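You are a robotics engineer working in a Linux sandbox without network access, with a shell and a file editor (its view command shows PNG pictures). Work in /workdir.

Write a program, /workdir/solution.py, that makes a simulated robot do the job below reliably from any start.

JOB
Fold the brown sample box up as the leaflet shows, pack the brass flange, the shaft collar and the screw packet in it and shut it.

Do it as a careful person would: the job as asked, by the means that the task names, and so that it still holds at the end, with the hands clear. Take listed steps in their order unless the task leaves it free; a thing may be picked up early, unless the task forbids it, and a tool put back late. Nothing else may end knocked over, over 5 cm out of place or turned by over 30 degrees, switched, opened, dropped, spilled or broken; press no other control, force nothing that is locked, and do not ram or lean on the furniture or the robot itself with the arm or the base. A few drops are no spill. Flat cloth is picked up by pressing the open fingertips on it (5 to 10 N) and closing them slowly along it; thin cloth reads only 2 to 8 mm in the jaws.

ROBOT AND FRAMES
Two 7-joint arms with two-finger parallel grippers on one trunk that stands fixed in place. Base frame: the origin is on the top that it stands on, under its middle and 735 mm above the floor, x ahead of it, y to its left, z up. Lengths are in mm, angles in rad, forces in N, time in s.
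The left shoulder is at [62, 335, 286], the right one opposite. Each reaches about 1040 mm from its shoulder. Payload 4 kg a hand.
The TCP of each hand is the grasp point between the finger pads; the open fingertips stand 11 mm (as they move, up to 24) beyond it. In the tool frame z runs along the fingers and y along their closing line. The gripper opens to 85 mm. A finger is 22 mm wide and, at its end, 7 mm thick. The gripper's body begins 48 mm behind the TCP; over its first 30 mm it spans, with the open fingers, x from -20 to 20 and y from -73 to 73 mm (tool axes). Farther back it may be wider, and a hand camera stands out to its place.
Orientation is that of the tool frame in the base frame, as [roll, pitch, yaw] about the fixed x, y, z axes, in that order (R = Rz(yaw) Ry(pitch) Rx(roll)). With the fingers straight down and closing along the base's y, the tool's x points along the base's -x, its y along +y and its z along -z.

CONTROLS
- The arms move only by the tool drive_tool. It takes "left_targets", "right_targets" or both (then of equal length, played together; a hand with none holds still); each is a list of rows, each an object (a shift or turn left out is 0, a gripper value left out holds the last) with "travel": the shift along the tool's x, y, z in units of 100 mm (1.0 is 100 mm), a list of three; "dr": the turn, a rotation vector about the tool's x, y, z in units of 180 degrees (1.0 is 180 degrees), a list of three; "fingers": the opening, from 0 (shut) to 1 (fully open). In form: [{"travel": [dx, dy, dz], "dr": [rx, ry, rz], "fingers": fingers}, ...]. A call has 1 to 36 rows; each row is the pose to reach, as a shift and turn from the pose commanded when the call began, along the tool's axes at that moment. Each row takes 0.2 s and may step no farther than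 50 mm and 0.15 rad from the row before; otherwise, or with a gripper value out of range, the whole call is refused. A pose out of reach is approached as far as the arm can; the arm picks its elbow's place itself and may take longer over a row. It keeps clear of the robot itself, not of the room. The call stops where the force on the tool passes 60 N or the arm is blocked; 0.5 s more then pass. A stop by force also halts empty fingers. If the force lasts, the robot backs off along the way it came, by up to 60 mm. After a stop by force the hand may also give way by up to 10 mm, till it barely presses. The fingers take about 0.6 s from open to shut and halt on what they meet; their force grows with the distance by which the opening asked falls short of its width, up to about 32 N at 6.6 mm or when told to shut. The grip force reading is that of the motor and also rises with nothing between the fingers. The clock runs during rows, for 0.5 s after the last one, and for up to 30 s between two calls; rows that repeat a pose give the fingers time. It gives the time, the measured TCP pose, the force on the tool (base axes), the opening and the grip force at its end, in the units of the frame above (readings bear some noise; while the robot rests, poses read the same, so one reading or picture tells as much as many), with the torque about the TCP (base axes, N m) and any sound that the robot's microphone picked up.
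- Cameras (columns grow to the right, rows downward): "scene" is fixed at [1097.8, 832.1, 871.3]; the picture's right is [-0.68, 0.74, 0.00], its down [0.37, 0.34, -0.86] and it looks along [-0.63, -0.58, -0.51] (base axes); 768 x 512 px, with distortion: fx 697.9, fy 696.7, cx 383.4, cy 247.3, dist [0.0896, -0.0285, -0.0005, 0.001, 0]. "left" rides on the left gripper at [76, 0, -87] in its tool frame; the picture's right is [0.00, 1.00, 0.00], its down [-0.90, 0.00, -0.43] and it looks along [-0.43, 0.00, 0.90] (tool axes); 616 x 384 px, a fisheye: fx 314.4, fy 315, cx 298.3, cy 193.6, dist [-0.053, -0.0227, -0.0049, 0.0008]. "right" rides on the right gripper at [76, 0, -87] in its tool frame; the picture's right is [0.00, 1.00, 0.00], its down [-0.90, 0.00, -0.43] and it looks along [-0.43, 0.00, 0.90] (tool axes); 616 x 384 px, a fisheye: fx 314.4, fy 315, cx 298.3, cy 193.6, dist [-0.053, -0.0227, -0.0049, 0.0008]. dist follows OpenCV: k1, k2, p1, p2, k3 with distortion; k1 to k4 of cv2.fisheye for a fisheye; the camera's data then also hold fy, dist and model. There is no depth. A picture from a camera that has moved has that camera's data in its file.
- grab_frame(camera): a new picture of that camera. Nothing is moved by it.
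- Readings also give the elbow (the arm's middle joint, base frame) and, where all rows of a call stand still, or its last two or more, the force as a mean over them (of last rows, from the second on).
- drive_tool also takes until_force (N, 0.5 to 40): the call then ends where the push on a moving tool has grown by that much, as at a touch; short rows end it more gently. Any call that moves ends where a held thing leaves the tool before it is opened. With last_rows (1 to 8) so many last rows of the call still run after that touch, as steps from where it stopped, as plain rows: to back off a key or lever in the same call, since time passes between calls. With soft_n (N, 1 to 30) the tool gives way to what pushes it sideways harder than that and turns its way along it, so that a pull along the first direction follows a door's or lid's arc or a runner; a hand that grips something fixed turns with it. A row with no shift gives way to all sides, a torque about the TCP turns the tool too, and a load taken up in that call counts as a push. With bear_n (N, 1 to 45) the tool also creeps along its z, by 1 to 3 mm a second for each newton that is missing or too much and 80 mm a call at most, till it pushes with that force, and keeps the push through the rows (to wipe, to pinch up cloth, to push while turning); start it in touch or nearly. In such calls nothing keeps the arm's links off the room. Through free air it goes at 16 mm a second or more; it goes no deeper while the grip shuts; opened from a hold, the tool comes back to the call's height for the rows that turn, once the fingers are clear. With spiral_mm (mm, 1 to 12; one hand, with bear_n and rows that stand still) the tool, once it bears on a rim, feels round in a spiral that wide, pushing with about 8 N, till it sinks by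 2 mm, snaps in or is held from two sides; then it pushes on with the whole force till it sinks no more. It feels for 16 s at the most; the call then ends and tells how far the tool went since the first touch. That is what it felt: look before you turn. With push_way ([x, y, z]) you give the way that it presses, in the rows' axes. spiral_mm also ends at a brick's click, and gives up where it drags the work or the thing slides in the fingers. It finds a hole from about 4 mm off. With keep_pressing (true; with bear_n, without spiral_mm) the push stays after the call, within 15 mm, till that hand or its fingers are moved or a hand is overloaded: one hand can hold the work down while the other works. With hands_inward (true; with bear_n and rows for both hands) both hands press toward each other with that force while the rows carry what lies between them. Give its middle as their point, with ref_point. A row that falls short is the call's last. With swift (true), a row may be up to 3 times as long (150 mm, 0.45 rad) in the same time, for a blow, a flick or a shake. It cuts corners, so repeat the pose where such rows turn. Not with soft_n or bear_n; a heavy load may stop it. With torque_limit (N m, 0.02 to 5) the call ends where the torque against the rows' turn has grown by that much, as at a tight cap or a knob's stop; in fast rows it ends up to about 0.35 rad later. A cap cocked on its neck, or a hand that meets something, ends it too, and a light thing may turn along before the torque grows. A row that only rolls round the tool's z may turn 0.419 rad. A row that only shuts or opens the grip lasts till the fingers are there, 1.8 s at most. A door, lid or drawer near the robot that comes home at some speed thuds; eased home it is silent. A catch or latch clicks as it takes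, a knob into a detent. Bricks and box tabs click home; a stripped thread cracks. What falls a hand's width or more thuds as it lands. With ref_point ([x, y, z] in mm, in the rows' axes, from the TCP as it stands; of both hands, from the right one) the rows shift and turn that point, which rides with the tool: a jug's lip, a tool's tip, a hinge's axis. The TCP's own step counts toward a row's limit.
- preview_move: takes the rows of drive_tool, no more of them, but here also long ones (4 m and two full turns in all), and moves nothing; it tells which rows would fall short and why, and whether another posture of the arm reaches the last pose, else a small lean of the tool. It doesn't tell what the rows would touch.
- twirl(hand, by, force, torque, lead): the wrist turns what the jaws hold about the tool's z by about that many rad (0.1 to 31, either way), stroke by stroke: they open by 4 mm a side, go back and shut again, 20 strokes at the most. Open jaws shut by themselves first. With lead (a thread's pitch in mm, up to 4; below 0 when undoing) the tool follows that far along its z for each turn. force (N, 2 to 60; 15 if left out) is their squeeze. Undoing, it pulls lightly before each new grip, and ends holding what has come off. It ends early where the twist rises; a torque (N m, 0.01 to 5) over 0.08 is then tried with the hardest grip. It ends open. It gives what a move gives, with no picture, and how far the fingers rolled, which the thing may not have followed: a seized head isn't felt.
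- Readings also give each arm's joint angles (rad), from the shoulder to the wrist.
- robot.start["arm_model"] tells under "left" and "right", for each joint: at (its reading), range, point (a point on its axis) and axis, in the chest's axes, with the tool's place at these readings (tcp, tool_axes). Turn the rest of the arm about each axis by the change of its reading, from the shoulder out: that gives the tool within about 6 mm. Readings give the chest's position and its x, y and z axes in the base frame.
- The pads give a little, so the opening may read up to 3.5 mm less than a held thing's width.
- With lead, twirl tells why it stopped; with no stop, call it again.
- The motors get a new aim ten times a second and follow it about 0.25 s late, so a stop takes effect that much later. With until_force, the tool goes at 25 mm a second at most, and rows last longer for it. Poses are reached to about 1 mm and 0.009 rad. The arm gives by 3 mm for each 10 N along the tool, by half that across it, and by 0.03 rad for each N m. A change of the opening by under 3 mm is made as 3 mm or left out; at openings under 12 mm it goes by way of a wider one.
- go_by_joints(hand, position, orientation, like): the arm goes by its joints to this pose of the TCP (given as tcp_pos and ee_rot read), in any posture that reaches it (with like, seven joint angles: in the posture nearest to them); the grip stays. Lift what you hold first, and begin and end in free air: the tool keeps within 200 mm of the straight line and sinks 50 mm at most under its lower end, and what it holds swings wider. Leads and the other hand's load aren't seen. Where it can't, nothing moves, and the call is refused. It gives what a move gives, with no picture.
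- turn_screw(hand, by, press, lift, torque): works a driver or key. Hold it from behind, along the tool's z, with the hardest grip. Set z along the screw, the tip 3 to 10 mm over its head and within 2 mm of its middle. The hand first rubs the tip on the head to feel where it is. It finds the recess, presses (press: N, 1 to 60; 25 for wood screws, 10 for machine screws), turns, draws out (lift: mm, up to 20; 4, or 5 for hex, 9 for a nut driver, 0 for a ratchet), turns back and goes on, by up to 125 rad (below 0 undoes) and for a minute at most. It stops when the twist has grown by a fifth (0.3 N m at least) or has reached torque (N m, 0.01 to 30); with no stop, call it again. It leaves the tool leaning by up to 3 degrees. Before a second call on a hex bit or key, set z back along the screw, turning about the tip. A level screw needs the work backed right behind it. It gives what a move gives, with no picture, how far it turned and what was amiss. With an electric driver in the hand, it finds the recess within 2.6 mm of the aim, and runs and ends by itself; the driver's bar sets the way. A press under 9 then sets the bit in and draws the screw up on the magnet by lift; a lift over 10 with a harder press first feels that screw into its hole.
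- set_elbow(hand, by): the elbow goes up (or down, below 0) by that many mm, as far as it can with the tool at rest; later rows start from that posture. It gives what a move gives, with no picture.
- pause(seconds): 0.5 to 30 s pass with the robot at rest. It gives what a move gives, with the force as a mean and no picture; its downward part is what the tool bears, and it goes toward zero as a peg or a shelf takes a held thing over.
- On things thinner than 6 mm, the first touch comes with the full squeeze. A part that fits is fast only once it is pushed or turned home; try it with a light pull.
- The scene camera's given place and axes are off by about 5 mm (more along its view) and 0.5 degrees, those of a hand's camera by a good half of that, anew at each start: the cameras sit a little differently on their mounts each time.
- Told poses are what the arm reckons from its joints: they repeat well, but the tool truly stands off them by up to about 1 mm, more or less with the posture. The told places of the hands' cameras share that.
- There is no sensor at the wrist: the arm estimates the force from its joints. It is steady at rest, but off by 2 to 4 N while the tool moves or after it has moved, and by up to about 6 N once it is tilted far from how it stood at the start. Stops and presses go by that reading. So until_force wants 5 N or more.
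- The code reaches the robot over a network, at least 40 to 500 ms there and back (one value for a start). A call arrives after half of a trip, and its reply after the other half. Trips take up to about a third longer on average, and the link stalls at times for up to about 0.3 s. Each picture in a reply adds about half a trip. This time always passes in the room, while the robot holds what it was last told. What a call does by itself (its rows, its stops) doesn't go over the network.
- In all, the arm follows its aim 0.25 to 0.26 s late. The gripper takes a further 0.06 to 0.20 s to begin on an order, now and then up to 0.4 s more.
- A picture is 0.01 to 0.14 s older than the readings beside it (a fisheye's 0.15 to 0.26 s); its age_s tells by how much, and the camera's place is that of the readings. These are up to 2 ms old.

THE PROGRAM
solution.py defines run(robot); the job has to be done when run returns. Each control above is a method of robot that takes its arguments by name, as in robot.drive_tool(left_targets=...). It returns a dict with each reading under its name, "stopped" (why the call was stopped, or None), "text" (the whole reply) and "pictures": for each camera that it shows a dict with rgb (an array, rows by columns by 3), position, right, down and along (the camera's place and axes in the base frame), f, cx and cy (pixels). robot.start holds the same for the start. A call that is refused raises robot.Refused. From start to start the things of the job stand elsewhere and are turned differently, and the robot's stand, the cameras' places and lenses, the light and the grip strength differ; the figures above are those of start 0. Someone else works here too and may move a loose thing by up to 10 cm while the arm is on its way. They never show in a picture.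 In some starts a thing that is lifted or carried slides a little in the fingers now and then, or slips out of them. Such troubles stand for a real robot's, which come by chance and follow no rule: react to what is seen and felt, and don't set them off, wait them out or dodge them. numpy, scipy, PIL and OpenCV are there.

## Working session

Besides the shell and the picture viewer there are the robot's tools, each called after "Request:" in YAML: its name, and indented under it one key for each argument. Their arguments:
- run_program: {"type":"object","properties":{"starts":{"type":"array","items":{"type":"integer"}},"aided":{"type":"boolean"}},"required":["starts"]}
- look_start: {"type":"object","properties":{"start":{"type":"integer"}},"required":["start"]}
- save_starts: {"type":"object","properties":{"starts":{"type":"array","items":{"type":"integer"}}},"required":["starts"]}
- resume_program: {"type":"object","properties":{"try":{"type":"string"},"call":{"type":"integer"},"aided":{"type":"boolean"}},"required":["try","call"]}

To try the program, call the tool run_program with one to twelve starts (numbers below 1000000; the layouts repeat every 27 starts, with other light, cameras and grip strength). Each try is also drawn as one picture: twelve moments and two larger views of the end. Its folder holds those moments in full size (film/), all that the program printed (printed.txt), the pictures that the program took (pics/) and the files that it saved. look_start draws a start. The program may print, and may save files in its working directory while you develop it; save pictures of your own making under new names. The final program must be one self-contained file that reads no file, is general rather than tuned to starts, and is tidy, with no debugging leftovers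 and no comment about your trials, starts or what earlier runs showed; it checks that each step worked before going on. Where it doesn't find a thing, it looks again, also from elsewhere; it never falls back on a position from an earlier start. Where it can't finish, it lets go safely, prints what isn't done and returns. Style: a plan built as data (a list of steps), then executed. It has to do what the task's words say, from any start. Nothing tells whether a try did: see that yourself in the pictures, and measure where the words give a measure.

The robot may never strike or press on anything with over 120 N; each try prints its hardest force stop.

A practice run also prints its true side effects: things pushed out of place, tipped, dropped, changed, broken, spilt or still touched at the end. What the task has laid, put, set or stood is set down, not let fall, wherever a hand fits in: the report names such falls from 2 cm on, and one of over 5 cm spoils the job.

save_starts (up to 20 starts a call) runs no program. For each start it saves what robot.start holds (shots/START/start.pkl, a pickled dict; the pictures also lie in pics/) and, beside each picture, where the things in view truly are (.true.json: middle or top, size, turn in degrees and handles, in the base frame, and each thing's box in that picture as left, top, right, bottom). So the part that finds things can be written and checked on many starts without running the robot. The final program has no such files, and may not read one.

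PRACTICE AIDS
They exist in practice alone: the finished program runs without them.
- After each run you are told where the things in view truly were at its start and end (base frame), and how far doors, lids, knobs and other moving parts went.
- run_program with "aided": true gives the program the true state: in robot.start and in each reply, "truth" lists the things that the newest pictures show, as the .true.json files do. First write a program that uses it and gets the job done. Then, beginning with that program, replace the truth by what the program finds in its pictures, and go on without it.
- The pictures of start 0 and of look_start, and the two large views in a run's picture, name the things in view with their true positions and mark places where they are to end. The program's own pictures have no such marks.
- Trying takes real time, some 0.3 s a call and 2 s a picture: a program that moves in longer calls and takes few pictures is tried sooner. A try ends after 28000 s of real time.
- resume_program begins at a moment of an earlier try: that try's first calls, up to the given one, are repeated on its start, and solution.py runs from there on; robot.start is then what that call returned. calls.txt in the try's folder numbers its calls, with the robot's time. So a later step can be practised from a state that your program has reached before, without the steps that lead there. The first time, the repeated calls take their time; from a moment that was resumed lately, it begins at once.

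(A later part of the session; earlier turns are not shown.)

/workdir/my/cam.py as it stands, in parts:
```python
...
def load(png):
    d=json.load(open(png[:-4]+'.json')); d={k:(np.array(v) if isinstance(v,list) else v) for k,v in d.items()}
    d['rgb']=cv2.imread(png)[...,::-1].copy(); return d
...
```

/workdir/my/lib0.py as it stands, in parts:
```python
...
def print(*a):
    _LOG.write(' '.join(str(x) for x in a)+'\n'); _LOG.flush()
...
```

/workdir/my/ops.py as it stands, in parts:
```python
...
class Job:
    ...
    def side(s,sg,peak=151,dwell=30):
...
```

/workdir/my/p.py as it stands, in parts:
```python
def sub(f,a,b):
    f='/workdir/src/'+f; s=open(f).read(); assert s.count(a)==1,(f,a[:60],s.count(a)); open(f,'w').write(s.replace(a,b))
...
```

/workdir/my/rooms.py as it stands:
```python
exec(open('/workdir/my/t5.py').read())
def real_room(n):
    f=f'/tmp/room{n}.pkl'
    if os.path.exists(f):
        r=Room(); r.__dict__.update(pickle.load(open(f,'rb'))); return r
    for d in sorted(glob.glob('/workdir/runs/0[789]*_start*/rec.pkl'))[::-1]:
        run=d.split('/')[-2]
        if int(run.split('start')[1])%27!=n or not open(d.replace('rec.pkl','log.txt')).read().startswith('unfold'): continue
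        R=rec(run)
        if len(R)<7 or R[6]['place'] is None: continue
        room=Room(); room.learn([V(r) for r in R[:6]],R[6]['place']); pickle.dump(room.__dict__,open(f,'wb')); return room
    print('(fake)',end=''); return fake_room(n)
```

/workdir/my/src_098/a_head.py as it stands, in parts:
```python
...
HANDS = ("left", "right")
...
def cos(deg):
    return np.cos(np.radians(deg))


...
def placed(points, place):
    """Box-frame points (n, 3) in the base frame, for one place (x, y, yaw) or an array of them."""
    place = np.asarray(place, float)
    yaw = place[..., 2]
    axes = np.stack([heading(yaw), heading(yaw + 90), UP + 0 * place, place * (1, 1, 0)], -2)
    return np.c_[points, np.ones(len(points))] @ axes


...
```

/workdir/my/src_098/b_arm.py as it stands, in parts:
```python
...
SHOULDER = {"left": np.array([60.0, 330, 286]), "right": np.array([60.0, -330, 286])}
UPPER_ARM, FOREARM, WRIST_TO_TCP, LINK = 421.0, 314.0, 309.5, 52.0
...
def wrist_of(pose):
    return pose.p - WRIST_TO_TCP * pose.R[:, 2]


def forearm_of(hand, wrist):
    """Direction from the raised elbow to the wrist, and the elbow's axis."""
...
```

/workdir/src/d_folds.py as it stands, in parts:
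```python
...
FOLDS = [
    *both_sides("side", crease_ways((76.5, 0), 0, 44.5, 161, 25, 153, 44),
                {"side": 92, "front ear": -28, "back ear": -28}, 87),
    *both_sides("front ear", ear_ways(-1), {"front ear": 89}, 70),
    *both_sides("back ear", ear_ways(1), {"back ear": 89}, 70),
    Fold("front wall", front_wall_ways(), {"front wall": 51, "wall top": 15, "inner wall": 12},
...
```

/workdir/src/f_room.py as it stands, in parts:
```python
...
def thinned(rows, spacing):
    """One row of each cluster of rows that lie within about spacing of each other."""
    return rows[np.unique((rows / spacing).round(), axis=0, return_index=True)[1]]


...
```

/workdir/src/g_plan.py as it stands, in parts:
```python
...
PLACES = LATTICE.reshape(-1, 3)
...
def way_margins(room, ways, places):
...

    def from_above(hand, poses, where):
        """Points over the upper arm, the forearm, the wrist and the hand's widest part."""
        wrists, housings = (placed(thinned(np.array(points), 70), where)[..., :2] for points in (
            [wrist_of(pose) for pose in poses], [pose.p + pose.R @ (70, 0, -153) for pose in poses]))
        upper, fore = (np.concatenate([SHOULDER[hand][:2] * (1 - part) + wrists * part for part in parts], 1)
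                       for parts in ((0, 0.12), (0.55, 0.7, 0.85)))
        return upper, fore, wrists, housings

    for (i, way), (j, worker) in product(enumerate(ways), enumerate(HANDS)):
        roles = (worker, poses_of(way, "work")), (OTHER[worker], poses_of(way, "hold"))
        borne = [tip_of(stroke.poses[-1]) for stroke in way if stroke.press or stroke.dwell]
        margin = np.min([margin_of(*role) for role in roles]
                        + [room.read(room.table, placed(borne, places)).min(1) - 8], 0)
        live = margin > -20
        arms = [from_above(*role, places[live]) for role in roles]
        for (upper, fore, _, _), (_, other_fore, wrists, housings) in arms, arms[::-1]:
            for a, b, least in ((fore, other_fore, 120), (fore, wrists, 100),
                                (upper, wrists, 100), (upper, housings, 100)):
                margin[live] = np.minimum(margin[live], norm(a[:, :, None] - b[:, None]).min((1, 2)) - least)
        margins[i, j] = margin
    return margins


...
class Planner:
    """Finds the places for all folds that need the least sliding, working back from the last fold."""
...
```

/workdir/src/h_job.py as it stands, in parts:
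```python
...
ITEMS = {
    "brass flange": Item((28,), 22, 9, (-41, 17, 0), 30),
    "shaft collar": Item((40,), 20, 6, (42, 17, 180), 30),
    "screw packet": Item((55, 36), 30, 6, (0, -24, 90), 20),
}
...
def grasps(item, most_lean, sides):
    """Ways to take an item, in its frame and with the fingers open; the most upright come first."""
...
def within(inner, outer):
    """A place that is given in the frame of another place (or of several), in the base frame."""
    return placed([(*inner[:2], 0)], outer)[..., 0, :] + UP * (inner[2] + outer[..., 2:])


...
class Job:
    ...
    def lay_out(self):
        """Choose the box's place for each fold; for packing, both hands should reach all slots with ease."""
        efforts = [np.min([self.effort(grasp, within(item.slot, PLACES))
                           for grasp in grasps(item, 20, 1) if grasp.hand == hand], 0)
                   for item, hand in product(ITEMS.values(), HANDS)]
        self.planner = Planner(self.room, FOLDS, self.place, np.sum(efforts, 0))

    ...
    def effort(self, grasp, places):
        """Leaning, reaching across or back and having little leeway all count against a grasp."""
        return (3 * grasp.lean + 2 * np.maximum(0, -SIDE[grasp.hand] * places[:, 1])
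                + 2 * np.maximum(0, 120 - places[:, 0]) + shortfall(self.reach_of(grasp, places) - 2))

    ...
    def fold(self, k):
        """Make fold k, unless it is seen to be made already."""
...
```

```bash
cd /workdir && python - <<'E'
import sys; sys.path.insert(0,'my')
from p import *
between('g_plan.py','    def from_above(hand, poses, where):','    for (i, way), (j, worker)','''    def outline(hand, poses, where):
        """Seen from above: shoulder, forearm, wrist and the hand's widest part. In space: upper arm and wrist."""
        def between(ends, *parts):
            return np.concatenate([SHOULDER[hand] * (1 - part) + ends * part for part in parts], 1)

        wrists, housings = (placed(thinned(np.array(points), 70), where) for points in (
            [wrist_of(pose) for pose in poses], [pose.p + pose.R @ (70, 0, -153) for pose in poses]))
        flat = between(wrists, 0, 0.12), between(wrists, 0.55, 0.7, 0.85), wrists, housings
        elbows = wrists - FOREARM * forearm_of(hand, wrists)[0]
        return *(points[..., :2] for points in flat), between(elbows, 0.4, 0.6, 0.8, 1), wrists

''')
sub('g_plan.py','''        arms = [from_above(*role, places[live]) for role in roles]
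        for (upper, fore, _, _), (_, other_fore, wrists, housings) in arms, arms[::-1]:
            for a, b, least in ((fore, other_fore, 120), (fore, wrists, 100),
                                (upper, wrists, 100), (upper, housings, 100)):
''','''        arms = [outline(*role, places[live]) for role in roles]
        for (shoulder, fore, _, _, upper, _), (_, other_fore, wrists, housings, _, high) in arms, arms[::-1]:
            for a, b, least in ((fore, other_fore, 120), (fore, wrists, 100), (shoulder, wrists, 100),
                                (shoulder, housings, 100), (upper, high, 112)):
''')
E
sh my/mk.sh dev.py; rm -f /tmp/plan*.pkl;  (timeout 400 python my/mock.py 19 4 > /tmp/m1.txt 2>&1 &) ; timeout 400 python my/mock.py 2 12 > /tmp/m2.txt 2>&1; sleep 25; cat /tmp/m1.txt /tmp/m2.txt
```

```text
19: <pac l lean10 [290 340]> <fla r lean40 [ 310 -420]> drag [158  50] drag [95 30] drag [32 10] slide [240   0   0] slide [ 280 -100   10] slide [200 -20 -30] <fla r lean0 box>@[ 255 -149   25]@[172  15  62] <col r lean20 box>@[ 257 -160   24]@[250 -29  61] <pac l lean10 box> (6s) (5s)@[286 339  19]@[186 -44  56] (2s) | high 202 318 2412 97 102s
4: <pac l lean30 [310 420]> <col r lean0 [ 310 -240]> drag [ 42 -42] slide [260  60  20] slide [ 280 -100   10] (2s) slide [200 -20 -30] <fla r lean20 box>@[ 78 -79  29]@[167  18  66] <col r lean0 box>@[ 272 -117   21]@[244 -26  58] <pac l lean0 box> (6s) (5s)@[310 419  18]@[188 -40  55] (2s) | high 193 300 2271 93 78s
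2: <col l lean10 [350 380]> <fla l lean40 [290 460]> drag [ 20 -20] slide [260  60  20] slide [200  80  40] slide [200  80 -70] slide [200 -20 -30] <fla l lean0 box> (4s) (10s)@[289 459  25]@[172  15  62] <col l lean0 box> (4s)@[399 -36  26]@[244 -26  58] <pac l lean0 box>@[107 -98  18]@[188 -40  55] (7s) | high 116 304 2304 96 106s
12: <fla l lean0 [330 340]> <col r lean20 [ 430 -260]> drag [163 106] drag [107  70] (2s) drag [52 34] slide [ 260   60 -160] slide [280 100 170] (2s) slide [300   0 160] <fla l lean0 box>@[331 118  25]@[332 -29  62] <col r lean10 box>@[ 396 -162   22]@[251   0  59] <pac r lean30 [ 130 -600]> (5s) <pac r lean0 box> (8s) (6s)@[ 129 -599   18]@[308  22  55] | high 303 325 2496 99 162s
```

```bash
cd /workdir && cat my/feas.py; timeout 300 python my/feas.py 14 4 2 12
```

```text
import sys; A=sys.argv[1:]; sys.argv=sys.argv[:1]
exec(open('/workdir/my/rooms.py').read())
ks=[int(x) for x in A[0].split(',')]
for n in map(int,A[1:]):
    room=real_room(n); p=Planner.__new__(Planner); p.room,p.costs,p.onward=room,{},{}; p.work_back(FOLDS,(),0)
    print('layout',n)
    for k in ks:
        M=p.fold_margins(k,PLACES); m=M.max((0,1)); o=np.argsort(-m)[:200:45]
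        print(f'  {FOLDS[k].name:15s} n>10:{(m>10).sum():4d} max {m.max():.0f} ways',(M.max(1)>10).sum(1),[(*PLACES[i].astype(int).tolist(),int(m[i])) for i in o[:4]])
layout 4
  lid             n>10: 459 max 40 ways [164 159 164 137] [(220, -60, 130, 39), (160, 160, -60, 25), (160, -60, -30, 22), (240, -40, 40, 20)]
layout 2
  lid             n>10: 286 max 47 ways [125 100  76  77] [(300, 180, -180, 47), (220, 120, 160, 24), (240, 160, 170, 21), (300, 140, 20, 17)]
layout 12
  lid             n>10: 533 max 47 ways [222 175 160 154] [(300, 180, -180, 47), (140, -160, -120, 29), (140, 80, -80, 24), (240, -40, 130, 22)]
```

```bash
cd /workdir && python - <<'E'
import json,glob
f=sorted(glob.glob('shots/4/pics/*scene*.true.json'))[0]
d=json.load(open(f))
for t in (d if isinstance(d,list) else d.get('things',d)):
    print({k:v for k,v in t.items() if k in('name','centre','size','yaw','top')})
E
cat my/rooms.py | head -30; sed -n 1,400p src/e_see.py
```

```text
{'name': 'brown sample box', 'centre': [178.0, 102.0, 2.0], 'size': [153.0, 123.0, 3.0], 'yaw': 110.0}
{'name': 'brass flange', 'centre': [58.0, -161.0, 9.0], 'size': [44.0, 44.0, 18.0], 'yaw': -27.0}
{'name': 'brown sample box inside', 'top': [177.0, 102.0, 3.0], 'size': [126.0, 86.0], 'yaw': 110.0}
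{'name': 'shaft collar', 'centre': [216.0, -102.0, 9.0], 'size': [40.0, 40.0, 17.0], 'yaw': 99.0}
{'name': 'screw packet', 'centre': [224.0, 360.0, 9.0], 'size': [55.0, 36.0, 18.0], 'yaw': 56.0}
{'name': 'brown sample box left front ear', 'centre': [294.0, 40.0, 2.0]}
{'name': 'brown sample box left side', 'centre': [213.0, 9.0, 2.0]}
{'name': 'brown sample box inner wall', 'centre': [306.0, 150.0, 2.0]}
{'name': 'brown sample box wall top', 'centre': [282.0, 141.0, 2.0]}
{'name': 'brown sample box front wall', 'centre': [257.0, 132.0, 2.0]}
{'name': 'brown sample box left back ear', 'centre': [134.0, -19.0, 2.0]}
{'name': 'brown sample box right front ear', 'centre': [225.0, 225.0, 2.0]}
{'name': 'brown sample box back wall', 'centre': [99.0, 73.0, 2.0]}
exec(open('/workdir/my/t5.py').read())
def real_room(n):
    f=f'/tmp/room{n}.pkl'
    if os.path.exists(f):
        r=Room(); r.__dict__.update(pickle.load(open(f,'rb'))); return r
    for d in sorted(glob.glob('/workdir/runs/0[789]*_start*/rec.pkl'))[::-1]:
        run=d.split('/')[-2]
        if int(run.split('start')[1])%27!=n or not open(d.replace('rec.pkl','log.txt')).read().startswith('unfold'): continue
        R=rec(run)
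        if len(R)<7 or R[6]['place'] is None: continue
        room=Room(); room.learn([V(r) for r in R[:6]],R[6]['place']); pickle.dump(room.__dict__,open(f,'wb')); return room
    print('(fake)',end=''); return fake_room(n)


# ------------------------------------------------------------------------------------ seeing

def robot_balls():
    """Balls over the parts of the robot that stand still: the arms' bases and the camera pole."""
    balls = [(*SHOULDER[hand][:2], z, 50 if z < 240 else 62) for hand in HANDS for z in range(0, 301, 30)]
    balls += [(0, 0, z, 48) for z in (0, 25)] + [(x, 0, 88, 29) for x in range(-60, 41, 20)]
    balls += [(-0.3 * (z - 90), 0, z, 22) for z in range(110, 600, 30)]
    return np.array(balls, float)


ROBOT = robot_balls()
NEAR_TABLE = at_height(grid(np.arange(0, 281, 10), np.arange(-550, 551, 10)), 0)
PALE_GREEN = np.float32([-0.08, -0.07, 5.1])  # the table: about log(red / green), log(blue / green), log(green)


def table_cells(size):
    return grid(np.arange(-250, 550, size), np.arange(-700, 700, size))


def ring_mean(image, inner, outer):
    """Round each cell: the mean over the ring between these radii (in cells)."""
    distance = norm(grid(*[np.arange(-outer, outer + 1)] * 2))
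    kernel = ((distance >= inner) & (distance <= outer)).astype("f4")
    return cv2.filter2D(image.astype("f4"), -1, kernel / kernel.sum())


def unclipped(rgb):
    """Red burns out first on brightly lit card; its green and blue tell how red it is."""
    red, green, blue = np.moveaxis(rgb.astype("f4"), -1, 0)
    likely = green * np.minimum((green / (blue + 1))**0.65, 1.25)
    return np.dstack([np.where(red > 250, np.maximum(red, likely), red), green, blue])


class View:
    """One picture, with its colours taken relative to the table's."""

    def __init__(self, camera, picture, mounts, tints, in_the_way):
        self.camera, self.picture, self.mounts, self.in_the_way = camera, picture, mounts, in_the_way
        light = np.log(cv2.GaussianBlur(unclipped(picture["rgb"]), (0, 0), 0.7) + 4)
        self.colour = np.dstack([light[..., 0] - light[..., 1], light[..., 2] - light[..., 1], light[..., 1]])
        spots = self.colours(NEAR_TABLE)[:, self.open_to(NEAR_TABLE)].T
        spots = spots[(spots[:, 0] < 0.12) & (spots[:, 2] > 3.9)]
        if camera not in tints and len(spots) > 400:
            greyness = spots[:, 0] + spots[:, 1]
            tints[camera] = np.median(spots[greyness < np.percentile(greyness, 30) + 0.04], 0)
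        tint = tints.get(camera, PALE_GREEN)
        bare = spots[norm(spots[:, :2] - tint[:2]) < 0.05]
        self.colour -= np.median(bare, 0) if len(bare) > 50 else tint
        burnt_out = (picture["rgb"] > (245, 245, 225)).all(-1)
        self.colour[burnt_out, :2] = -PALE_GREEN[:2]

    def eye(self, mount=None):
        """The camera's place and axes, corrected for how it sits on its mount."""
        mount = self.mounts[self.camera] if mount is None else mount
        axes = np.column_stack([self.picture[key] for key in ("right", "down", "along")])
        return self.picture["position"] + axes @ mount[:3], axes @ turn(mount[3:])

    def colours(self, points):
        """Warmth, blueness and brightness at points (rows, columns, 3); NaN outside the picture."""
        position, axes = self.eye()
        x, y, z = np.moveaxis((points - position) @ axes, -1, 0)
        off_axis = np.hypot(x, y) + 1e-9
        angle, k = np.arctan2(off_axis, z), self.picture["dist"]
        if self.picture["model"] == "fisheye":
            spread, seen = angle * np.polyval([*k[::-1], 1], angle**2), angle < 1.03
        else:
            slope = np.tan(np.minimum(angle, 0.8))
            spread, seen = slope * np.polyval([k[4], k[1], k[0], 1], slope**2), angle < 0.8
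        u = np.where(seen, self.picture["cx"] + self.picture["f"] * spread * x / off_axis, -9)
        v = self.picture["cy"] + self.picture["fy"] * spread * y / off_axis
        found = cv2.remap(self.colour, u.astype("f4"), v.astype("f4"), cv2.INTER_LINEAR,
                          borderValue=(np.nan,) * 3)
        return np.moveaxis(found, -1, 0)

    def open_to(self, points):
        """Which points are not hidden behind the robot."""
        position = self.eye()[0]
        rays = points - position
        length = norm(rays)[..., None]
        centres, radii = self.in_the_way[:, :3] - position, self.in_the_way[:, 3]
        along = rays @ centres.T / length
        hit = (norm(centres)**2 - along**2 < radii**2) & (along > 0) & (along < length + radii)
        return ~hit[..., norm(centres) > radii + 12].any(-1)

    def pixel_size(self, points):
        return norm(points - self.eye()[0]) / self.picture["f"]


def is_table(colours):
    warm, blue, bright = colours
    return (np.abs(warm) < 0.065) & (np.abs(blue) < 0.09) & (bright > -1.3)


def is_plain_table(colours):
    """Table that is too dark to be paper or steel."""
    return is_table(colours) & (colours[2] < 0.24)


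def is_ground(colours):
    """Table, or the floor beyond its edge."""
    warm, blue, bright = colours
    floor = (np.abs(warm - 0.15) < 0.06) & (np.abs(warm - blue - 0.23) < 0.075) & (bright > -1)
    return is_table(colours) | floor


def is_card(colours):
    warm, blue, bright = colours
    return (np.abs(warm - 0.44) < 0.26) & (warm - blue > 0.35) & (blue > -0.1 - 1.3 * warm) & (bright > -1.5)


def cast(points, eye):
    """Where points appear on the table top, seen from eye."""
    stretch = eye[2] / np.maximum(eye[2] - points[..., 2:], 0.15 * eye[2])
    return eye[:2] + (points[..., :2] - eye[:2]) * stretch


def in_box_frame(point, place):
    return turn(-UP * place[2]) @ (point - [place[0], place[1], 0])


def silhouette(frames, eye, size):
    """The box's image on the table top as a square mask round the box frame's origin."""
    mask = np.zeros((int(800 / size),) * 2, np.uint8)
    for name, frame in frames.items():
        corners = (cast(slab(name) @ frame.T, eye)[:, ::-1] + 400) / size
        cv2.fillConvexPoly(mask, cv2.convexHull((corners * 16).round().astype("i4")), 1, shift=4)
    return mask


def search_box(views, angles, around, shift, swing):
    """The place, within shift mm and swing degrees of around, where card and table fit best."""
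    size, half = 4, 100
    span = np.arange(-half - shift // size, half + shift // size) * size
    cells = at_height(grid(around[0] + span, around[1] + span), 0)
    yaws = around[2] + np.arange(-swing, swing + 1, 4.0)
    scores = 0
    for view in views:
        colours = view.colours(cells)
        card, table = is_card(colours).astype("f4"), is_table(colours).astype("f4")
        evidence = card * (cv2.dilate(table, np.ones((25, 25))) + 0.3) - table * 1.3
        layers = []
        for yaw in yaws:
            eye = in_box_frame(view.eye()[0], (*around[:2], yaw))
            mask = silhouette(panel_frames(angles), eye, size)
            mask = cv2.warpAffine(mask, cv2.getRotationMatrix2D((half, half), yaw, 1), mask.shape)
            pattern = 2.0 * mask - cv2.dilate(mask, np.ones((15, 15)))
            layers.append(cv2.matchTemplate(evidence, pattern.astype("f4"), cv2.TM_CCORR))
        scores = scores + np.array(layers)
    k, i, j = np.unravel_index(np.argmax(scores), scores.shape)
    return np.array([around[0] + span[i + half], around[1] + span[j + half], yaws[k]])


RIMS = {name: [np.vstack(part) for part in zip(rim(name, 6, 0), rim(name, 6, CARD))] for name in PANELS}
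Edges = namedtuple("Edges", "view panel point normal ray weight missed")


def find_edges(view, place, angles, reach):
    """Along the box's expected outline: where card truly gives way to ground, within reach mm."""
    position, axes = view.eye()
    frames, eye = panel_frames(angles), in_box_frame(position, place)
    mask = silhouette(frames, eye, 0.5)
    panel = np.concatenate([np.full(len(RIMS[name][0]), i) for i, name in enumerate(frames)])
    flat, way = (np.vstack([RIMS[name][k] for name in frames]) for k in (0, 1))
    matrices = np.array(list(frames.values()))[panel]
    spot, ahead = (cast(np.einsum("nij,nj->ni", matrices, p), eye) for p in (flat, flat + way))
    normal = (ahead - spot)[:, ::-1] * (1, -1) / np.maximum(norm(ahead - spot), 1e-6)[:, None]

    def covered(offset):
        i, j = np.clip((spot + normal * offset + 400) * 2, 0, 1599).round().astype(int).T
        return mask[i, j] > 0

    normal[covered(1.0)] *= -1
    keep = covered(-1.0) & covered(-3) & ~covered(0.8) & ~covered(3) & ~covered(6)
    panel, flat, normal = panel[keep], flat[keep], placed(at_height(normal[keep], 0), (0, 0, place[2]))
    spot = placed(at_height(spot[keep], 0), place)
    pixel = np.maximum(view.pixel_size(spot), 0.5)
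    steps = np.arange(-60, 61)
    offsets = steps * pixel[:, None] / 2
    colours = view.colours(spot[:, None] + normal[:, None] * offsets[..., None])
    card, ground = (ndimage.uniform_filter1d(test(colours) * 1.0, 5) > 0.7 for test in (is_card, is_ground))
    fit = np.roll(card, 5, 1) & np.roll(ground, -6, 1) & (np.abs(steps) < 50) & (np.abs(offsets) <= reach)
    brown = colours[0] - colours[1]
    fall = np.nan_to_num(np.roll(brown, 2, 1) - np.roll(brown, -2, 1))
    best = np.argmax(np.where(fit, fall + 1 - 0.08 * np.abs(offsets) / reach, 0), 1).clip(9, 111)
    profile = np.take_along_axis(brown, best[:, None] + np.arange(-7, 8), 1)
    inside, outside = profile[:, :3].mean(1), profile[:, -3:].mean(1)
    found = fit.any(1) & (inside - outside > 0.15)
    share = ((profile[:, 2:-2] - outside[:, None]) / np.maximum(inside - outside, 0.1)[:, None]).clip(0, 1)
    edge = spot + normal * ((steps[best] - 5.5 + share.sum(1)) * pixel / 2)[:, None]
    each, beyond = np.arange(len(spot)), np.minimum(2 * reach / pixel + 2, 55).astype(int)
    missed = ~found & (ground[each, 60 - beyond] | (card & (colours[2] > -0.3))[each, 60 + beyond])
    blur = pixel * np.hypot(1, dot(edge - position, normal) / position[2])
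    return Edges(view, panel[found], flat[found], normal[found, :2], ((edge - position) @ axes)[found],
                 1 / (0.4 + blur[found]), panel[missed])


Fit = namedtuple("Fit", "place angles found missed spread")


def fit_box(views, place, angles, reaches=(12, 5, 3), calibrate=()):
    """Fit the box's place and the bent creases, and if asked the mounts of cameras, to its outline."""
    bent = [name for name, angle in angles.items() if angle]
    first = np.r_[place, [angles[name] for name in bent], np.zeros(6 * len(calibrate))]
    leeway = np.r_[100, 100, 30, [1.5] * len(bent), [1, 1, 2, 0.1, 0.1, 0.1] * len(calibrate)]

    def unpack(x):
        mounts = x[3 + len(bent):].reshape(-1, 6)
        return x[:3], {**angles, **dict(zip(bent, x[3:]))}, dict(zip(calibrate, mounts))

    def errors(x):
        place, angles, mounts = unpack(x)
        matrices, parts = np.array(list(panel_frames(angles).values())), []
        for e in edges:
            position, axes = e.view.eye(mounts.get(e.view.camera))
            model = cast(placed(np.einsum("nij,nj->ni", matrices[e.panel], e.point), place), position)
            rays = e.ray @ axes.T
            seen = position[:2] - rays[:, :2] * position[2] / rays[:, 2:]
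            off = ((seen - model) * e.normal).sum(1) * e.weight
            parts.append(off / (1 + (off / 0.8)**2)**0.3)
        return np.r_[np.concatenate(parts), (x - first) / leeway]

    x = first
    for reach in reaches:
        edges = [find_edges(view, *unpack(x)[:2], reach) for view in views]
        result = least_squares(errors, x, x_scale=leeway.clip(0, 1), max_nfev=12)
        x = result.x
        views[0].mounts.update(unpack(x)[2])
    spread = np.sqrt(np.diag(np.linalg.inv(result.jac.T @ result.jac)))[:3] * (1, 1, 3)
    edges = [find_edges(view, *unpack(x)[:2], 2.5) for view in views]
    return Fit(*unpack(x)[:2], np.concatenate([e.panel for e in edges]),
               np.concatenate([e.missed for e in edges]), spread.max())


def search_shape(views, place, angles, old, new):
    """The angles, for creases that were to go from old to new, at which the box covers the most card."""
    size, seen = 1.6, []
    cells = at_height(grid(*[np.arange(-400, 400, size)] * 2), 0)
    for view in views:
        colours = view.colours(placed(cells.reshape(-1, 3), place).reshape(cells.shape))
        seen.append((in_box_frame(view.eye()[0], place), is_card(colours).astype(int) - is_ground(colours)))

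    def score(guess):
        frames = panel_frames({**angles, **guess})
        return (sum(evidence[silhouette(frames, eye, size) > 0].sum() for eye, evidence in seen)
                - sum(abs(guess[name] - new[name]) for name in new))

    first, others = next(iter(new)), (0, 0.4, 0.7, 1, 1.3, 1.6) if len(new) > 1 else (1,)
    best = max(({**part_way(old, new, other), first: part_way(old, new, part)[first]}
                for part in np.linspace(0, 1.1, 23) for other in others), key=score)
    for name in [*new] * min(2, len(new)):
        best = max(({**best, name: best[name] + change} for change in range(-30, 31, 3)), key=score)
    return {**angles, **best}


def fit_fold(views, place, angles, old, new):
    """Like fit_box, for a box whose creases may be anywhere between old and new."""
    fit = fit_box(views, place, {**angles, **new})
    return fit_box(views, fit.place, search_shape(views, fit.place, angles, old, new)) if new else fit


def sound(fit):
    """Whether enough of the outline was found where the fit puts it."""
    return len(fit.found) >= 30 and len(fit.missed) < 0.25 * len(fit.found) and fit.spread < 0.8


def item_marks(name, colours):
    """How well each spot of a top view with 2 mm cells looks like the middle of this item."""
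    warm, blue, bright = colours
    if name == "brass flange":
        gold = (warm > 0.15) & (blue < -0.25 - warm)
        return ring_mean(gold, 4, 9) - ring_mean(gold, 14, 17)
    if name == "screw packet":
        green, white = packet_colours(colours)
        packet = green | (white & (ndimage.distance_transform_edt(~green) < 17))
        packet = cv2.morphologyEx(packet.astype("u1"), cv2.MORPH_CLOSE,
                                  cv2.getStructuringElement(cv2.MORPH_ELLIPSE, (19, 19)))
        return ring_mean(packet, 0, 12) - ring_mean(packet, 19, 23)
    steel = (warm > -0.03) & (warm < 0.2) & (blue > -0.09) & ~is_plain_table(colours)
    bright = np.nan_to_num(bright)
    bore = (ring_mean(bright, 6, 9) - ring_mean(bright, 0, 3)) / 0.4
    ground = 1.6 * ring_mean(is_table(colours) | is_card(colours), 14, 17)
    return (ring_mean(steel, 6, 9) - ring_mean(steel, 14, 17)) * bore.clip(0, 1) * ground.clip(0, 1)


def packet_colours(colours):
    """Green like the packet, and white like its label."""
    warm, blue, bright = colours
    return (warm < -0.16) & (blue < 0.1), (blue > 0.04) & (bright > 0.2)


def find_item(name, views, cells, floor=0.0):
    """The place (x, y, yaw of its width) of an item among cells (2 mm apart), or None."""
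    cells = at_height(cells, floor + (15 if name == "shaft collar" else 9))
    total, weights, tops = 0, 1e-9, []
    for view in views:
        tops.append(view.colours(cells))
        visible = np.kron(view.open_to(cells[::4, ::4]), np.ones((4, 4)))[:cells.shape[0], :cells.shape[1]]
        weight = (ring_mean(visible * np.isfinite(tops[-1][0]), 0, 10) > 0.8) / view.pixel_size(cells)**3
        total, weights = total + weight * item_marks(name, tops[-1]), weights + weight
    marks = cv2.GaussianBlur(total / weights, (0, 0), 1.5)
    best = np.unravel_index(np.argmax(marks), marks.shape)
    if marks[best] < 0.35:
        return None
    if name != "screw packet":
        return np.r_[cells[best][:2], 0]
    green, white = packet_colours(max(tops, key=lambda top: item_marks(name, top)[best]))
    patches, distance = ndimage.label(white)[0], norm(cells - cells[best])
    label = np.isin(patches, patches[white & (distance < 14)]) | (distance < 5)
    blob = cells[(green | label) & (distance < 40)][:, :2].astype("f4")
    middle, (length, width), yaw = cv2.minAreaRect(blob)
    return np.r_[middle, yaw + 90 * (width < length)]
```

```bash
cd /workdir && python - <<'E'
import sys; sys.path.insert(0,'my')
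from p import *
between('h_job.py','    def lay_out(self):','    # moving the box','''    def lay_out(self):
        """Choose the box's place for each fold.

        For packing, both hands should reach all slots with ease, and the raised lid should bar neither side.
        """
        efforts = [np.min([self.effort(grasp, within(item.slot, PLACES))
                           for grasp in grasps(item, 20, 1) if grasp.hand == hand], 0)
                   for item, hand in product(ITEMS.values(), HANDS)]
        self.planner = Planner(self.room, FOLDS, self.place, np.sum(efforts, 0) + 1500 * cos(PLACES[:, 2])**2)

''')
E
sh my/mk.sh dev.py; rm -f /tmp/plan*.pkl;  (timeout 400 python my/mock.py 19 4 > /tmp/m1.txt 2>&1 &) ; timeout 400 python my/mock.py 2 12 > /tmp/m2.txt 2>&1; sleep 5; cat /tmp/m1.txt /tmp/m2.txt
```

```text
19: <pac l lean10 [310 420]> <fla r lean40 [ 310 -420]> drag [178  70] drag [116  45] drag [35 41] shove -5 slide [280 100 170] slide [240 -40 120] <fla r lean0 box>@[ 276 -176   25]@[245 -84  62] <col r lean20 box>@[ 224 -208   24]@[200  -6  61] <pac l lean0 box>@[274  98  18]@[260 -27  55] | high 62 315 2431 96 66s
4: <pac l lean30 [310 420]> <col r lean0 [ 310 -240]> drag [ 42 -42] slide [260  60  20] slide [ 280 -100   10] (3s) slide [240  40  60] <fla r lean20 box>@[150 -48  29]@[201   7  66] <col r lean0 box>@[ 283 -104   21]@[246  84  58] <pac l lean0 box>@[277 158  18]@[260  28  55] | high 66 303 2286 93 64s
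2: <col l lean10 [350 380]> <fla l lean40 [290 460]> drag [ 20 -20] slide [260  60  20] slide [200  80  40] slide [200  80 -70] slide [240  40  60] (2s) <fla l lean0 box> (3s)@[261 159  25]@[204  12  62] <col l lean0 box>@[272 147  20]@[246  84  58] <pac l lean0 box>@[165 -47  18]@[260  28  55] | high 62 311 2367 96 63s
12: <fla r lean10 [ 430 -260]> <col l lean20 [330 340]> drag [163 106] drag [107  70] (2s) drag [52 34] slide [ 260   60 -160] slide [280 100 170] slide [240 -40 120] <fla r lean10 box>@[ 316 -153   26]@[247 -86  63] <col l lean0 box>@[249 115  21]@[204 -12  58] <pac r lean30 [ 310 -240]> (6s) (7s) <pac r lean0 box>@[ 288 -147   18]@[260 -27  55] | high 306 322 2456 99 98s
```

```bash
cd /workdir && cp solution.py /tmp/sol_mock.py; head -8 my/ld.py; (nohup python my/mock.py 0 1 3 5 6 7 8 9 10 11 13 14 15 16 17 18 20 21 22 23 24 25 26 > /tmp/m3.txt 2>&1 &); sleep 3
```

```text
import sys,time,pickle,json,glob,os
sys.path.insert(0,'/workdir/my')
from cam import load
from top import things
from mont import mont
for f in sorted(glob.glob('/workdir/src/[a-h]_*.py')): exec(compile(open(f).read(),f,'exec'))
np.set_printoptions(precision=1,suppress=True,linewidth=170)
def survey(run):
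```

Request:
run_program:
  starts: [181,182,183,184,185,186]

```text
start 181: the program ran to its end; ended at 1145 s after 605 calls; force stops 0; side effects: none; picture: runs/110_start181/film.png
truly, at the start (base frame, mm): brown sample box middle [82.0, -190.0, 2.0], turned 95.0 degrees; brass flange middle [155.0, -334.0, 9.0], turned 129.0 degrees; brown sample box inside top [80.0, -190.0, 3.0], turned 95.0 degrees; shaft collar middle [251.0, -347.0, 9.0], turned 70.0 degrees; screw packet middle [238.0, 190.0, 9.0], turned 24.0 degrees; brown sample box right front ear middle [160.0, -84.0, 2.0], turned to -0.0 degrees (shut 90.0, open 0.0); brown sample box inner wall middle [217.0, -178.0, 2.0], turned to 0.0 degrees (shut 90.0, open 0.0); brown sample box wall top middle [192.0, -181.0, 2.0], turned to -0.0 degrees (shut 90.0, open 0.0); brown sample box front wall middle [166.0, -183.0, 2.0], turned to -0.0 degrees (shut 90.0, open 0.0); brown sample box right side middle [74.0, -91.0, 2.0], turned to -0.0 degrees (shut 90.0, open 0.0); brown sample box left front ear middle [177.0, -281.0, 2.0], turned to -0.0 degrees (shut 90.0, open 0.0)
truly, at the end (base frame, mm): brown sample box middle [241.0, -1.0, 2.0], turned 128.0 degrees; folded blue t-shirt middle [168.0, 714.0, 29.0], turned 91.0 degrees
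truly, parts that move: brown sample box right front ear turns from 90 (shut) to 0 (open) degrees: -0 at the start, -52.3 to 166.5 on the way, 89.6 at the end; brown sample box inner wall turns from 90 (shut) to 0 (open) degrees: 0 at the start, -1.8 to 128.4 on the way, 86.7 at the end; brown sample box wall top turns from 90 (shut) to 0 (open) degrees: -0 at the start, -0.2 to 95.8 on the way, 92.3 at the end; brown sample box front wall turns from 90 (shut) to 0 (open) degrees: -0 at the start, -0.2 to 90.7 on the way, 89.4 at the end; brown sample box right side turns from 90 (shut) to 0 (open) degrees: -0 at the start, -0 to 152.6 on the way, 90.3 at the end; brown sample box left front ear turns from 90 (shut) to 0 (open) degrees: -0 at the start, -61.4 to 166.1 on the way, 89.6 at the end; brown sample box left side turns from 90 (shut) to 0 (open) degrees: -0 at the start, -0 to 155.3 on the way, 90.4 at the end; brown sample box back wall turns from 90 (shut) to 0 (open) degrees: -0 at the start, -1.1 to 91.1 on the way, 87.1 at the end
Trying to fold the lid flap: the right hand was stopped: stopped in row 5 (left hand): the arm was blocked (hand on the other arm); the commanded pose is now the measured one.
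Trying to pack the shaft collar: the box has been moved.
Trying to pack the shaft collar: the box has been moved.
The box is folded, packed and shut.

start 182: the program ran to its end; ended at 1047 s after 547 calls; force stops 1, the hardest at 60 N; side effects: none; picture: runs/110_start182/film.png
truly, at the start (base frame, mm): brown sample box middle [234.0, -3.0, 2.0], turned 85.0 degrees; brass flange middle [256.0, -243.0, 9.0], turned 132.0 degrees; brown sample box inside top [232.0, -3.0, 3.0], turned 85.0 degrees; shaft collar middle [142.0, -176.0, 9.0], turned -160.0 degrees; screw packet middle [85.0, 182.0, 9.0], turned 123.0 degrees; brown sample box right front ear middle [329.0, 87.0, 2.0], turned to -0.0 degrees (shut 90.0, open 0.0); brown sample box inner wall middle [369.0, -16.0, 2.0], turned to -0.0 degrees (shut 90.0, open 0.0); brown sample box wall top middle [344.0, -13.0, 2.0], turned to -0.0 degrees (shut 90.0, open 0.0); brown sample box front wall middle [318.0, -11.0, 2.0], turned to -0.0 degrees (shut 90.0, open 0.0); brown sample box right side middle [243.0, 95.0, 2.0], turned to -0.0 degrees (shut 90.0, open 0.0); brown sample box left front ear middle [311.0, -110.0, 2.0], turned to -0.0 degrees (shut 90.0, open 0.0); brown sample box right back ear middle [160.0, 103.0, 2.0], turned to 0.0 degrees (shut 90.0, open 0.0); brown sample box left side middle [225.0, -102.0, 2.0], turned to -0.0 degrees (shut 90.0, open 0.0); brown sample box back wall middle [150.0, 4.0, 2.0], turned to -0.0 degrees (shut 90.0, open 0.0)
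truly, at the end (base frame, mm): brown sample box middle [241.0, -39.0, 2.0], turned 120.0 degrees; brass flange middle [250.0, -86.0, 12.0], turned -138.0 degrees; brown sample box inside top [239.0, -39.0, 3.0], turned 120.0 degrees; shaft collar middle [205.0, -10.0, 12.0], turned 108.0 degrees; screw packet middle [261.0, -28.0, 12.0], turned 121.0 degrees; brown sample box lid flap middle [93.0, -125.0, 125.0], turned to 69.2 degrees (shut 90.0, open 0.0); brown sample box wall top middle [291.0, -9.0, 46.0], turned to 91.4 degrees (shut 90.0, open 0.0); brown sample box front wall middle [294.0, -7.0, 24.0], turned to 89.4 degrees (shut 90.0, open 0.0); brown sample box inner wall middle [288.0, -11.0, 24.0], turned to 87.7 degrees (shut 90.0, open 0.0); brown sample box left side middle [279.0, -105.0, 24.0], turned to 90.1 degrees (shut 90.0, open 0.0); brown sample box right lid wing middle [95.0, -41.0, 84.0], turned to 91.1 degrees (shut 90.0, open 0.0); brown sample box lid middle [123.0, -107.0, 70.0], turned to -0.2 degrees (shut 90.0, open 0.0); brown sample box left back ear middle [215.0, -113.0, 24.0], turned to 87.2 degrees (shut 90.0, open 0.0); brown sample box right side middle [203.0, 27.0, 24.0], turned to 90.8 degrees (shut 90.0, open 0.0); brown sample box left lid wing middle [167.0, -165.0, 84.0], turned to 90.6 degrees (shut 90.0, open 0.0); brown sample box right back ear middle [164.0, -25.0, 24.0], turned to 87.1 degrees (shut 90.0, open 0.0)
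truly, parts that move: brown sample box right front ear turns from 90 (shut) to 0 (open) degrees: -0 at the start, -58.4 to 167.7 on the way, 89.6 at the end; brown sample box inner wall turns from 90 (shut) to 0 (open) degrees: -0 at the start, -0 to 137.6 on the way, 87.7 at the end; brown sample box wall top turns from 90 (shut) to 0 (open) degrees: -0 at the start, -1.2 to 95.8 on the way, 91.4 at the end; brown sample box front wall turns from 90 (shut) to 0 (open) degrees: -0 at the start, -0 to 90.8 on the way, 89.4 at the end; brown sample box right side turns from 90 (shut) to 0 (open) degrees: -0 at the start, -0 to 154.4 on the way, 90.8 at the end; brown sample box left front ear turns from 90 (shut) to 0 (open) degrees: -0 at the start, -57.2 to 167.1 on the way, 89.6 at the end; brown sample box right back ear turns from 90 (shut) to 0 (open) degrees: 0 at the start, -58.3 to 165.8 on the way, 87.1 at the end; brown sample box left side turns from 90 (shut) to 0 (open) degrees: -0 at the start, -0 to 154 on the way, 90.1 at the end
Trying to fold the lid flap: the right hand was stopped: stopped in row 2 (right hand): the force on the tool passed its limit at 60 N (the readings are from after the stop) (hand on the other arm); the commanded pose is now the measured one.
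Trying to pack the shaft collar: the box has been moved.
Trying to shut the lid: the box has been moved.
Trying to shut the lid: the box has been moved.
Trying to shut the lid: the box has been moved.
Trying to shut the lid: the box has been moved.
Trying to shut the lid: the box has been moved.
Trying to shut the lid: the box has been moved.
Not done: shut the lid; take the hands away

start 183: the program ran to its end; ended at 1288 s after 649 calls; force stops 1, the hardest at 60 N; side effects: none; picture: runs/110_start183/film.png
truly, at the start (base frame, mm): brown sample box middle [151.0, 53.0, 2.0], turned 109.0 degrees; brass flange middle [304.0, -223.0, 9.0], turned 86.0 degrees; brown sample box inside top [150.0, 52.0, 3.0], turned 109.0 degrees; shaft collar middle [366.0, -55.0, 9.0], turned -151.0 degrees; screw packet middle [210.0, 301.0, 9.0], turned 135.0 degrees; brown sample box left front ear middle [266.0, -12.0, 2.0], turned to -0.0 degrees (shut 90.0, open 0.0); brown sample box inner wall middle [279.0, 98.0, 2.0], turned to 0.0 degrees (shut 90.0, open 0.0); brown sample box left side middle [184.0, -41.0, 2.0], turned to -0.0 degrees (shut 90.0, open 0.0); brown sample box wall top middle [255.0, 89.0, 2.0], turned to -0.0 degrees (shut 90.0, open 0.0); brown sample box right front ear middle [200.0, 175.0, 2.0], turned to -0.0 degrees (shut 90.0, open 0.0); brown sample box front wall middle [231.0, 81.0, 2.0], turned to -0.0 degrees (shut 90.0, open 0.0); brown sample box left back ear middle [105.0, -69.0, 2.0], turned to 0.0 degrees (shut 90.0, open 0.0); brown sample box right side middle [118.0, 146.0, 2.0], turned to -0.0 degrees (shut 90.0, open 0.0)
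truly, at the end (base frame, mm): brown sample box inside top [240.0, -39.0, 3.0], turned 118.0 degrees
truly, parts that move: brown sample box left front ear turns from 90 (shut) to 0 (open) degrees: -0 at the start, -53.5 to 164.8 on the way, 89.6 at the end; brown sample box inner wall turns from 90 (shut) to 0 (open) degrees: 0 at the start, 0 to 133.9 on the way, 86.3 at the end; brown sample box left side turns from 90 (shut) to 0 (open) degrees: -0 at the start, -0 to 152.9 on the way, 90.1 at the end; brown sample box wall top turns from 90 (shut) to 0 (open) degrees: -0 at the start, -0.3 to 95.8 on the way, 92.8 at the end; brown sample box right front ear turns from 90 (shut) to 0 (open) degrees: -0 at the start, -41.3 to 165.4 on the way, 89.6 at the end; brown sample box front wall turns from 90 (shut) to 0 (open) degrees: -0 at the start, -0.2 to 90.7 on the way, 89.4 at the end; brown sample box left back ear turns from 90 (shut) to 0 (open) degrees: 0 at the start, -53.5 to 165.8 on the way, 89.4 at the end; brown sample box right side turns from 90 (shut) to 0 (open) degrees: -0 at the start, -0 to 149.6 on the way, 90.4 at the end
Trying to fold the right side: the brass flange is not rightly in the fingers.
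Trying to fold the left side: the right side stands at 86 degrees only.
Trying to fold the lid flap: the right hand was stopped: stopped in row 2 (left hand): the force on the tool passed its limit at 60 N (the readings are from after the stop); the commanded pose is now the measured one.
Trying to pack the screw packet: the left hand was stopped: stopped in row 8 (left hand): the held thing left the tool; the commanded pose is now the measured one.
Trying to shut the lid: the box has been moved.
Trying to shut the lid: the box has been moved.
Trying to shut the lid: the box has been moved.
Trying to shut the lid: the box has been moved.
The box is folded, packed and shut.

start 184: the program ran to its end; ended at 1141 s after 518 calls; force stops 0; side effects: none; picture: runs/110_start184/film.png
truly, at the start (base frame, mm): brown sample box middle [132.0, -32.0, 2.0], turned -97.0 degrees; brass flange middle [8.0, 232.0, 9.0], turned -176.0 degrees; brown sample box inside top [134.0, -32.0, 3.0], turned -97.0 degrees; shaft collar middle [147.0, 130.0, 9.0], turned 36.0 degrees; screw packet middle [98.0, -224.0, 9.0], turned -134.0 degrees; brown sample box lid flap middle [368.0, -60.0, 2.0], turned to 0.0 degrees (shut 90.0, open 0.0); brown sample box lid middle [295.0, -51.0, 2.0], turned to -0.0 degrees (shut 90.0, open 0.0); brown sample box right lid wing middle [287.0, -139.0, 2.0], turned to 0.0 degrees (shut 90.0, open 0.0); brown sample box left lid wing middle [308.0, 36.0, 2.0], turned to 0.0 degrees (shut 90.0, open 0.0); brown sample box back wall middle [216.0, -42.0, 2.0], turned to -0.0 degrees (shut 90.0, open 0.0); brown sample box right back ear middle [204.0, -140.0, 2.0], turned to 0.0 degrees (shut 90.0, open 0.0); brown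 sample box left back ear middle [227.0, 56.0, 2.0], turned to 0.0 degrees (shut 90.0, open 0.0); leaflet middle [338.0, -448.0, 133.0], turned -89.0 degrees; brown sample box right side middle [121.0, -131.0, 2.0], turned to -0.0 degrees (shut 90.0, open 0.0); brown sample box left side middle [144.0, 66.0, 2.0], turned to -0.0 degrees (shut 90.0, open 0.0)
truly, at the end (base frame, mm): brown sample box inside top [240.0, -40.0, 3.0], turned 119.0 degrees; leaflet middle [338.0, -448.0, 133.0], turned -89.0 degrees
truly, parts that move: brown sample box lid flap turns from 90 (shut) to 0 (open) degrees: 0 at the start, 0 to 138.1 on the way, 87.4 at the end; brown sample box lid turns from 90 (shut) to 0 (open) degrees: -0 at the start, -0.6 to 92 on the way, 92 at the end; brown sample box right lid wing turns from 90 (shut) to 0 (open) degrees: 0 at the start, 0 to 165.5 on the way, 90.6 at the end; brown sample box left lid wing turns from 90 (shut) to 0 (open) degrees: 0 at the start, 0 to 169.4 on the way, 92.9 at the end; brown sample box back wall turns from 90 (shut) to 0 (open) degrees: -0 at the start, -1.2 to 91.3 on the way, 87.1 at the end; brown sample box right back ear turns from 90 (shut) to 0 (open) degrees: 0 at the start, -27.9 to 167 on the way, 89.4 at the end; brown sample box left back ear turns from 90 (shut) to 0 (open) degrees: 0 at the start, -56.9 to 165.4 on the way, 89.4 at the end; brown sample box right side turns from 90 (shut) to 0 (open) degrees: -0 at the start, -0 to 146.5 on the way, 90.1 at the end
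The box is folded, packed and shut.

start 185: the program ran to its end; ended at 1109 s after 525 calls; force stops 0; side effects: none; picture: runs/110_start185/film.png
truly, at the start (base frame, mm): brown sample box middle [211.0, -60.0, 2.0], turned 77.0 degrees; brass flange middle [200.0, -281.0, 9.0], turned -177.0 degrees; brown sample box inside top [210.0, -60.0, 3.0], turned 77.0 degrees; shaft collar middle [158.0, -194.0, 9.0], turned -60.0 degrees; screw packet middle [114.0, 215.0, 9.0], turned 27.0 degrees; brown sample box right front ear middle [318.0, 16.0, 2.0], turned to -0.0 degrees (shut 90.0, open 0.0); brown sample box inner wall middle [343.0, -91.0, 2.0], turned to -0.0 degrees (shut 90.0, open 0.0); brown sample box wall top middle [318.0, -85.0, 2.0], turned to -0.0 degrees (shut 90.0, open 0.0); brown sample box front wall middle [293.0, -79.0, 2.0], turned to -0.0 degrees (shut 90.0, open 0.0); brown sample box right side middle [234.0, 36.0, 2.0], turned to -0.0 degrees (shut 90.0, open 0.0); brown sample box left front ear middle [273.0, -176.0, 2.0], turned to -0.0 degrees (shut 90.0, open 0.0); brown sample box left side middle [188.0, -157.0, 2.0], turned to -0.0 degrees (shut 90.0, open 0.0); brown sample box right back ear middle [153.0, 55.0, 2.0], turned to 0.0 degrees (shut 90.0, open 0.0); brown sample box back wall middle [129.0, -41.0, 2.0], turned to -0.0 degrees (shut 90.0, open 0.0); brown sample box left back ear middle [107.0, -137.0, 2.0], turned to 0.0 degrees (shut 90.0, open 0.0); brown sample box right lid wing middle [70.0, 64.0, 2.0], turned to 0.0 degrees (shut 90.0, open 0.0)
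truly, at the end (base frame, mm): brown sample box middle [243.0, -37.0, 2.0], turned 120.0 degrees; brass flange middle [248.0, -80.0, 12.0], turned -56.0 degrees; brown sample box inside top [241.0, -37.0, 3.0], turned 120.0 degrees; shaft collar middle [208.0, -11.0, 12.0], turned -135.0 degrees; screw packet middle [262.0, -22.0, 12.0], turned 121.0 degrees; brown sample box wall top middle [293.0, -7.0, 46.0], turned to 92.0 degrees (shut 90.0, open 0.0); brown sample box lid flap middle [88.0, -127.0, 118.0], turned to 70.0 degrees (shut 90.0, open 0.0); brown sample box front wall middle [296.0, -5.0, 24.0], turned to 89.4 degrees (shut 90.0, open 0.0); brown sample box inner wall middle [290.0, -9.0, 24.0], turned to 87.0 degrees (shut 90.0, open 0.0); brown sample box left side middle [281.0, -102.0, 24.0], turned to 90.4 degrees (shut 90.0, open 0.0); brown sample box right lid wing middle [92.0, -41.0, 80.0], turned to 90.5 degrees (shut 90.0, open 0.0); brown sample box lid middle [121.0, -108.0, 65.0], turned to -0.5 degrees (shut 90.0, open 0.0); brown sample box left back ear middle [217.0, -110.0, 24.0], turned to 87.5 degrees (shut 90.0, open 0.0); brown sample box right side middle [204.0, 29.0, 24.0], turned to 91.2 degrees (shut 90.0, open 0.0); brown sample box left lid wing middle [164.0, -165.0, 80.0], turned to 92.4 degrees (shut 90.0, open 0.0); brown sample box right back ear middle [166.0, -23.0, 23.0], turned to 87.3 degrees (shut 90.0, open 0.0)
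truly, parts that move: brown sample box right front ear turns from 90 (shut) to 0 (open) degrees: -0 at the start, -61.2 to 167.7 on the way, 89.6 at the end; brown sample box inner wall turns from 90 (shut) to 0 (open) degrees: -0 at the start, -0 to 135.7 on the way, 87 at the end; brown sample box wall top turns from 90 (shut) to 0 (open) degrees: -0 at the start, -0.8 to 95.8 on the way, 92 at the end; brown sample box front wall turns from 90 (shut) to 0 (open) degrees: -0 at the start, -0 to 90.8 on the way, 89.4 at the end; brown sample box right side turns from 90 (shut) to 0 (open) degrees: -0 at the start, -0 to 155.2 on the way, 91.2 at the end; brown sample box left front ear turns from 90 (shut) to 0 (open) degrees: -0 at the start, -55.7 to 165.7 on the way, 89.6 at the end; brown sample box left side turns from 90 (shut) to 0 (open) degrees: -0 at the start, -0 to 153.6 on the way, 90.4 at the end; brown sample box right back ear turns from 90 (shut) to 0 (open) degrees: 0 at the start, -61.1 to 165.3 on the way, 87.3 at the end
Trying to fold the lid flap: the right hand was stopped: stopped in row 5 (left hand): the arm was blocked (hand on the other arm); the commanded pose is now the measured one.
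Trying to shut the lid: the box has been moved.
Trying to shut the lid: the box has been moved.
Trying to shut the lid: the box has been moved.
Trying to shut the lid: the box has been moved.
Trying to shut the lid: the box has been moved.
Trying to shut the lid: the box has been moved.
Not done: shut the lid; take the hands away

start 186: the program ran to its end; ended at 1164 s after 505 calls; force stops 0; side effects: none; picture: runs/110_start186/film.png
truly, at the start (base frame, mm): brown sample box middle [193.0, 45.0, 2.0], turned 78.0 degrees; brass flange middle [331.0, -127.0, 9.0], turned -163.0 degrees; brown sample box inside top [191.0, 46.0, 3.0], turned 78.0 degrees; shaft collar middle [108.0, -179.0, 9.0], turned -173.0 degrees; screw packet middle [186.0, 287.0, 9.0], turned -5.0 degrees; brown sample box left front ear middle [257.0, -70.0, 2.0], turned to -0.0 degrees (shut 90.0, open 0.0); brown sample box inner wall middle [325.0, 17.0, 2.0], turned to 0.0 degrees (shut 90.0, open 0.0); brown sample box wall top middle [300.0, 22.0, 2.0], turned to -0.0 degrees (shut 90.0, open 0.0); brown sample box right front ear middle [298.0, 124.0, 2.0], turned to -0.0 degrees (shut 90.0, open 0.0); brown sample box front wall middle [275.0, 28.0, 2.0], turned to -0.0 degrees (shut 90.0, open 0.0); brown sample box left side middle [172.0, -52.0, 2.0], turned to -0.0 degrees (shut 90.0, open 0.0); brown sample box right side middle [213.0, 142.0, 2.0], turned to -0.0 degrees (shut 90.0, open 0.0)
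truly, at the end (base frame, mm): brown sample box inside top [240.0, -40.0, 3.0], turned 119.0 degrees
truly, parts that move: brown sample box left front ear turns from 90 (shut) to 0 (open) degrees: -0 at the start, -66.1 to 164.1 on the way, 89.6 at the end; brown sample box inner wall turns from 90 (shut) to 0 (open) degrees: 0 at the start, 0 to 136.7 on the way, 86.7 at the end; brown sample box wall top turns from 90 (shut) to 0 (open) degrees: -0 at the start, -0.9 to 95.8 on the way, 92.4 at the end; brown sample box right front ear turns from 90 (shut) to 0 (open) degrees: -0 at the start, -60.4 to 165.3 on the way, 89.6 at the end; brown sample box front wall turns from 90 (shut) to 0 (open) degrees: -0 at the start, -0 to 90.8 on the way, 89.4 at the end; brown sample box left side turns from 90 (shut) to 0 (open) degrees: -0 at the start, -0 to 156.8 on the way, 90.4 at the end; brown sample box right side turns from 90 (shut) to 0 (open) degrees: -0 at the start, -0 to 155 on the way, 91 at the end; brown sample box right back ear turns from 90 (shut) to 0 (open) degrees: 0 at the start, -60.4 to 165 on the way, 89.5 at the end
Trying to fold the right side: the shaft collar is not rightly in the fingers.
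Trying to pack the shaft collar: the box has been moved.
The box is folded, packed and shut.
```

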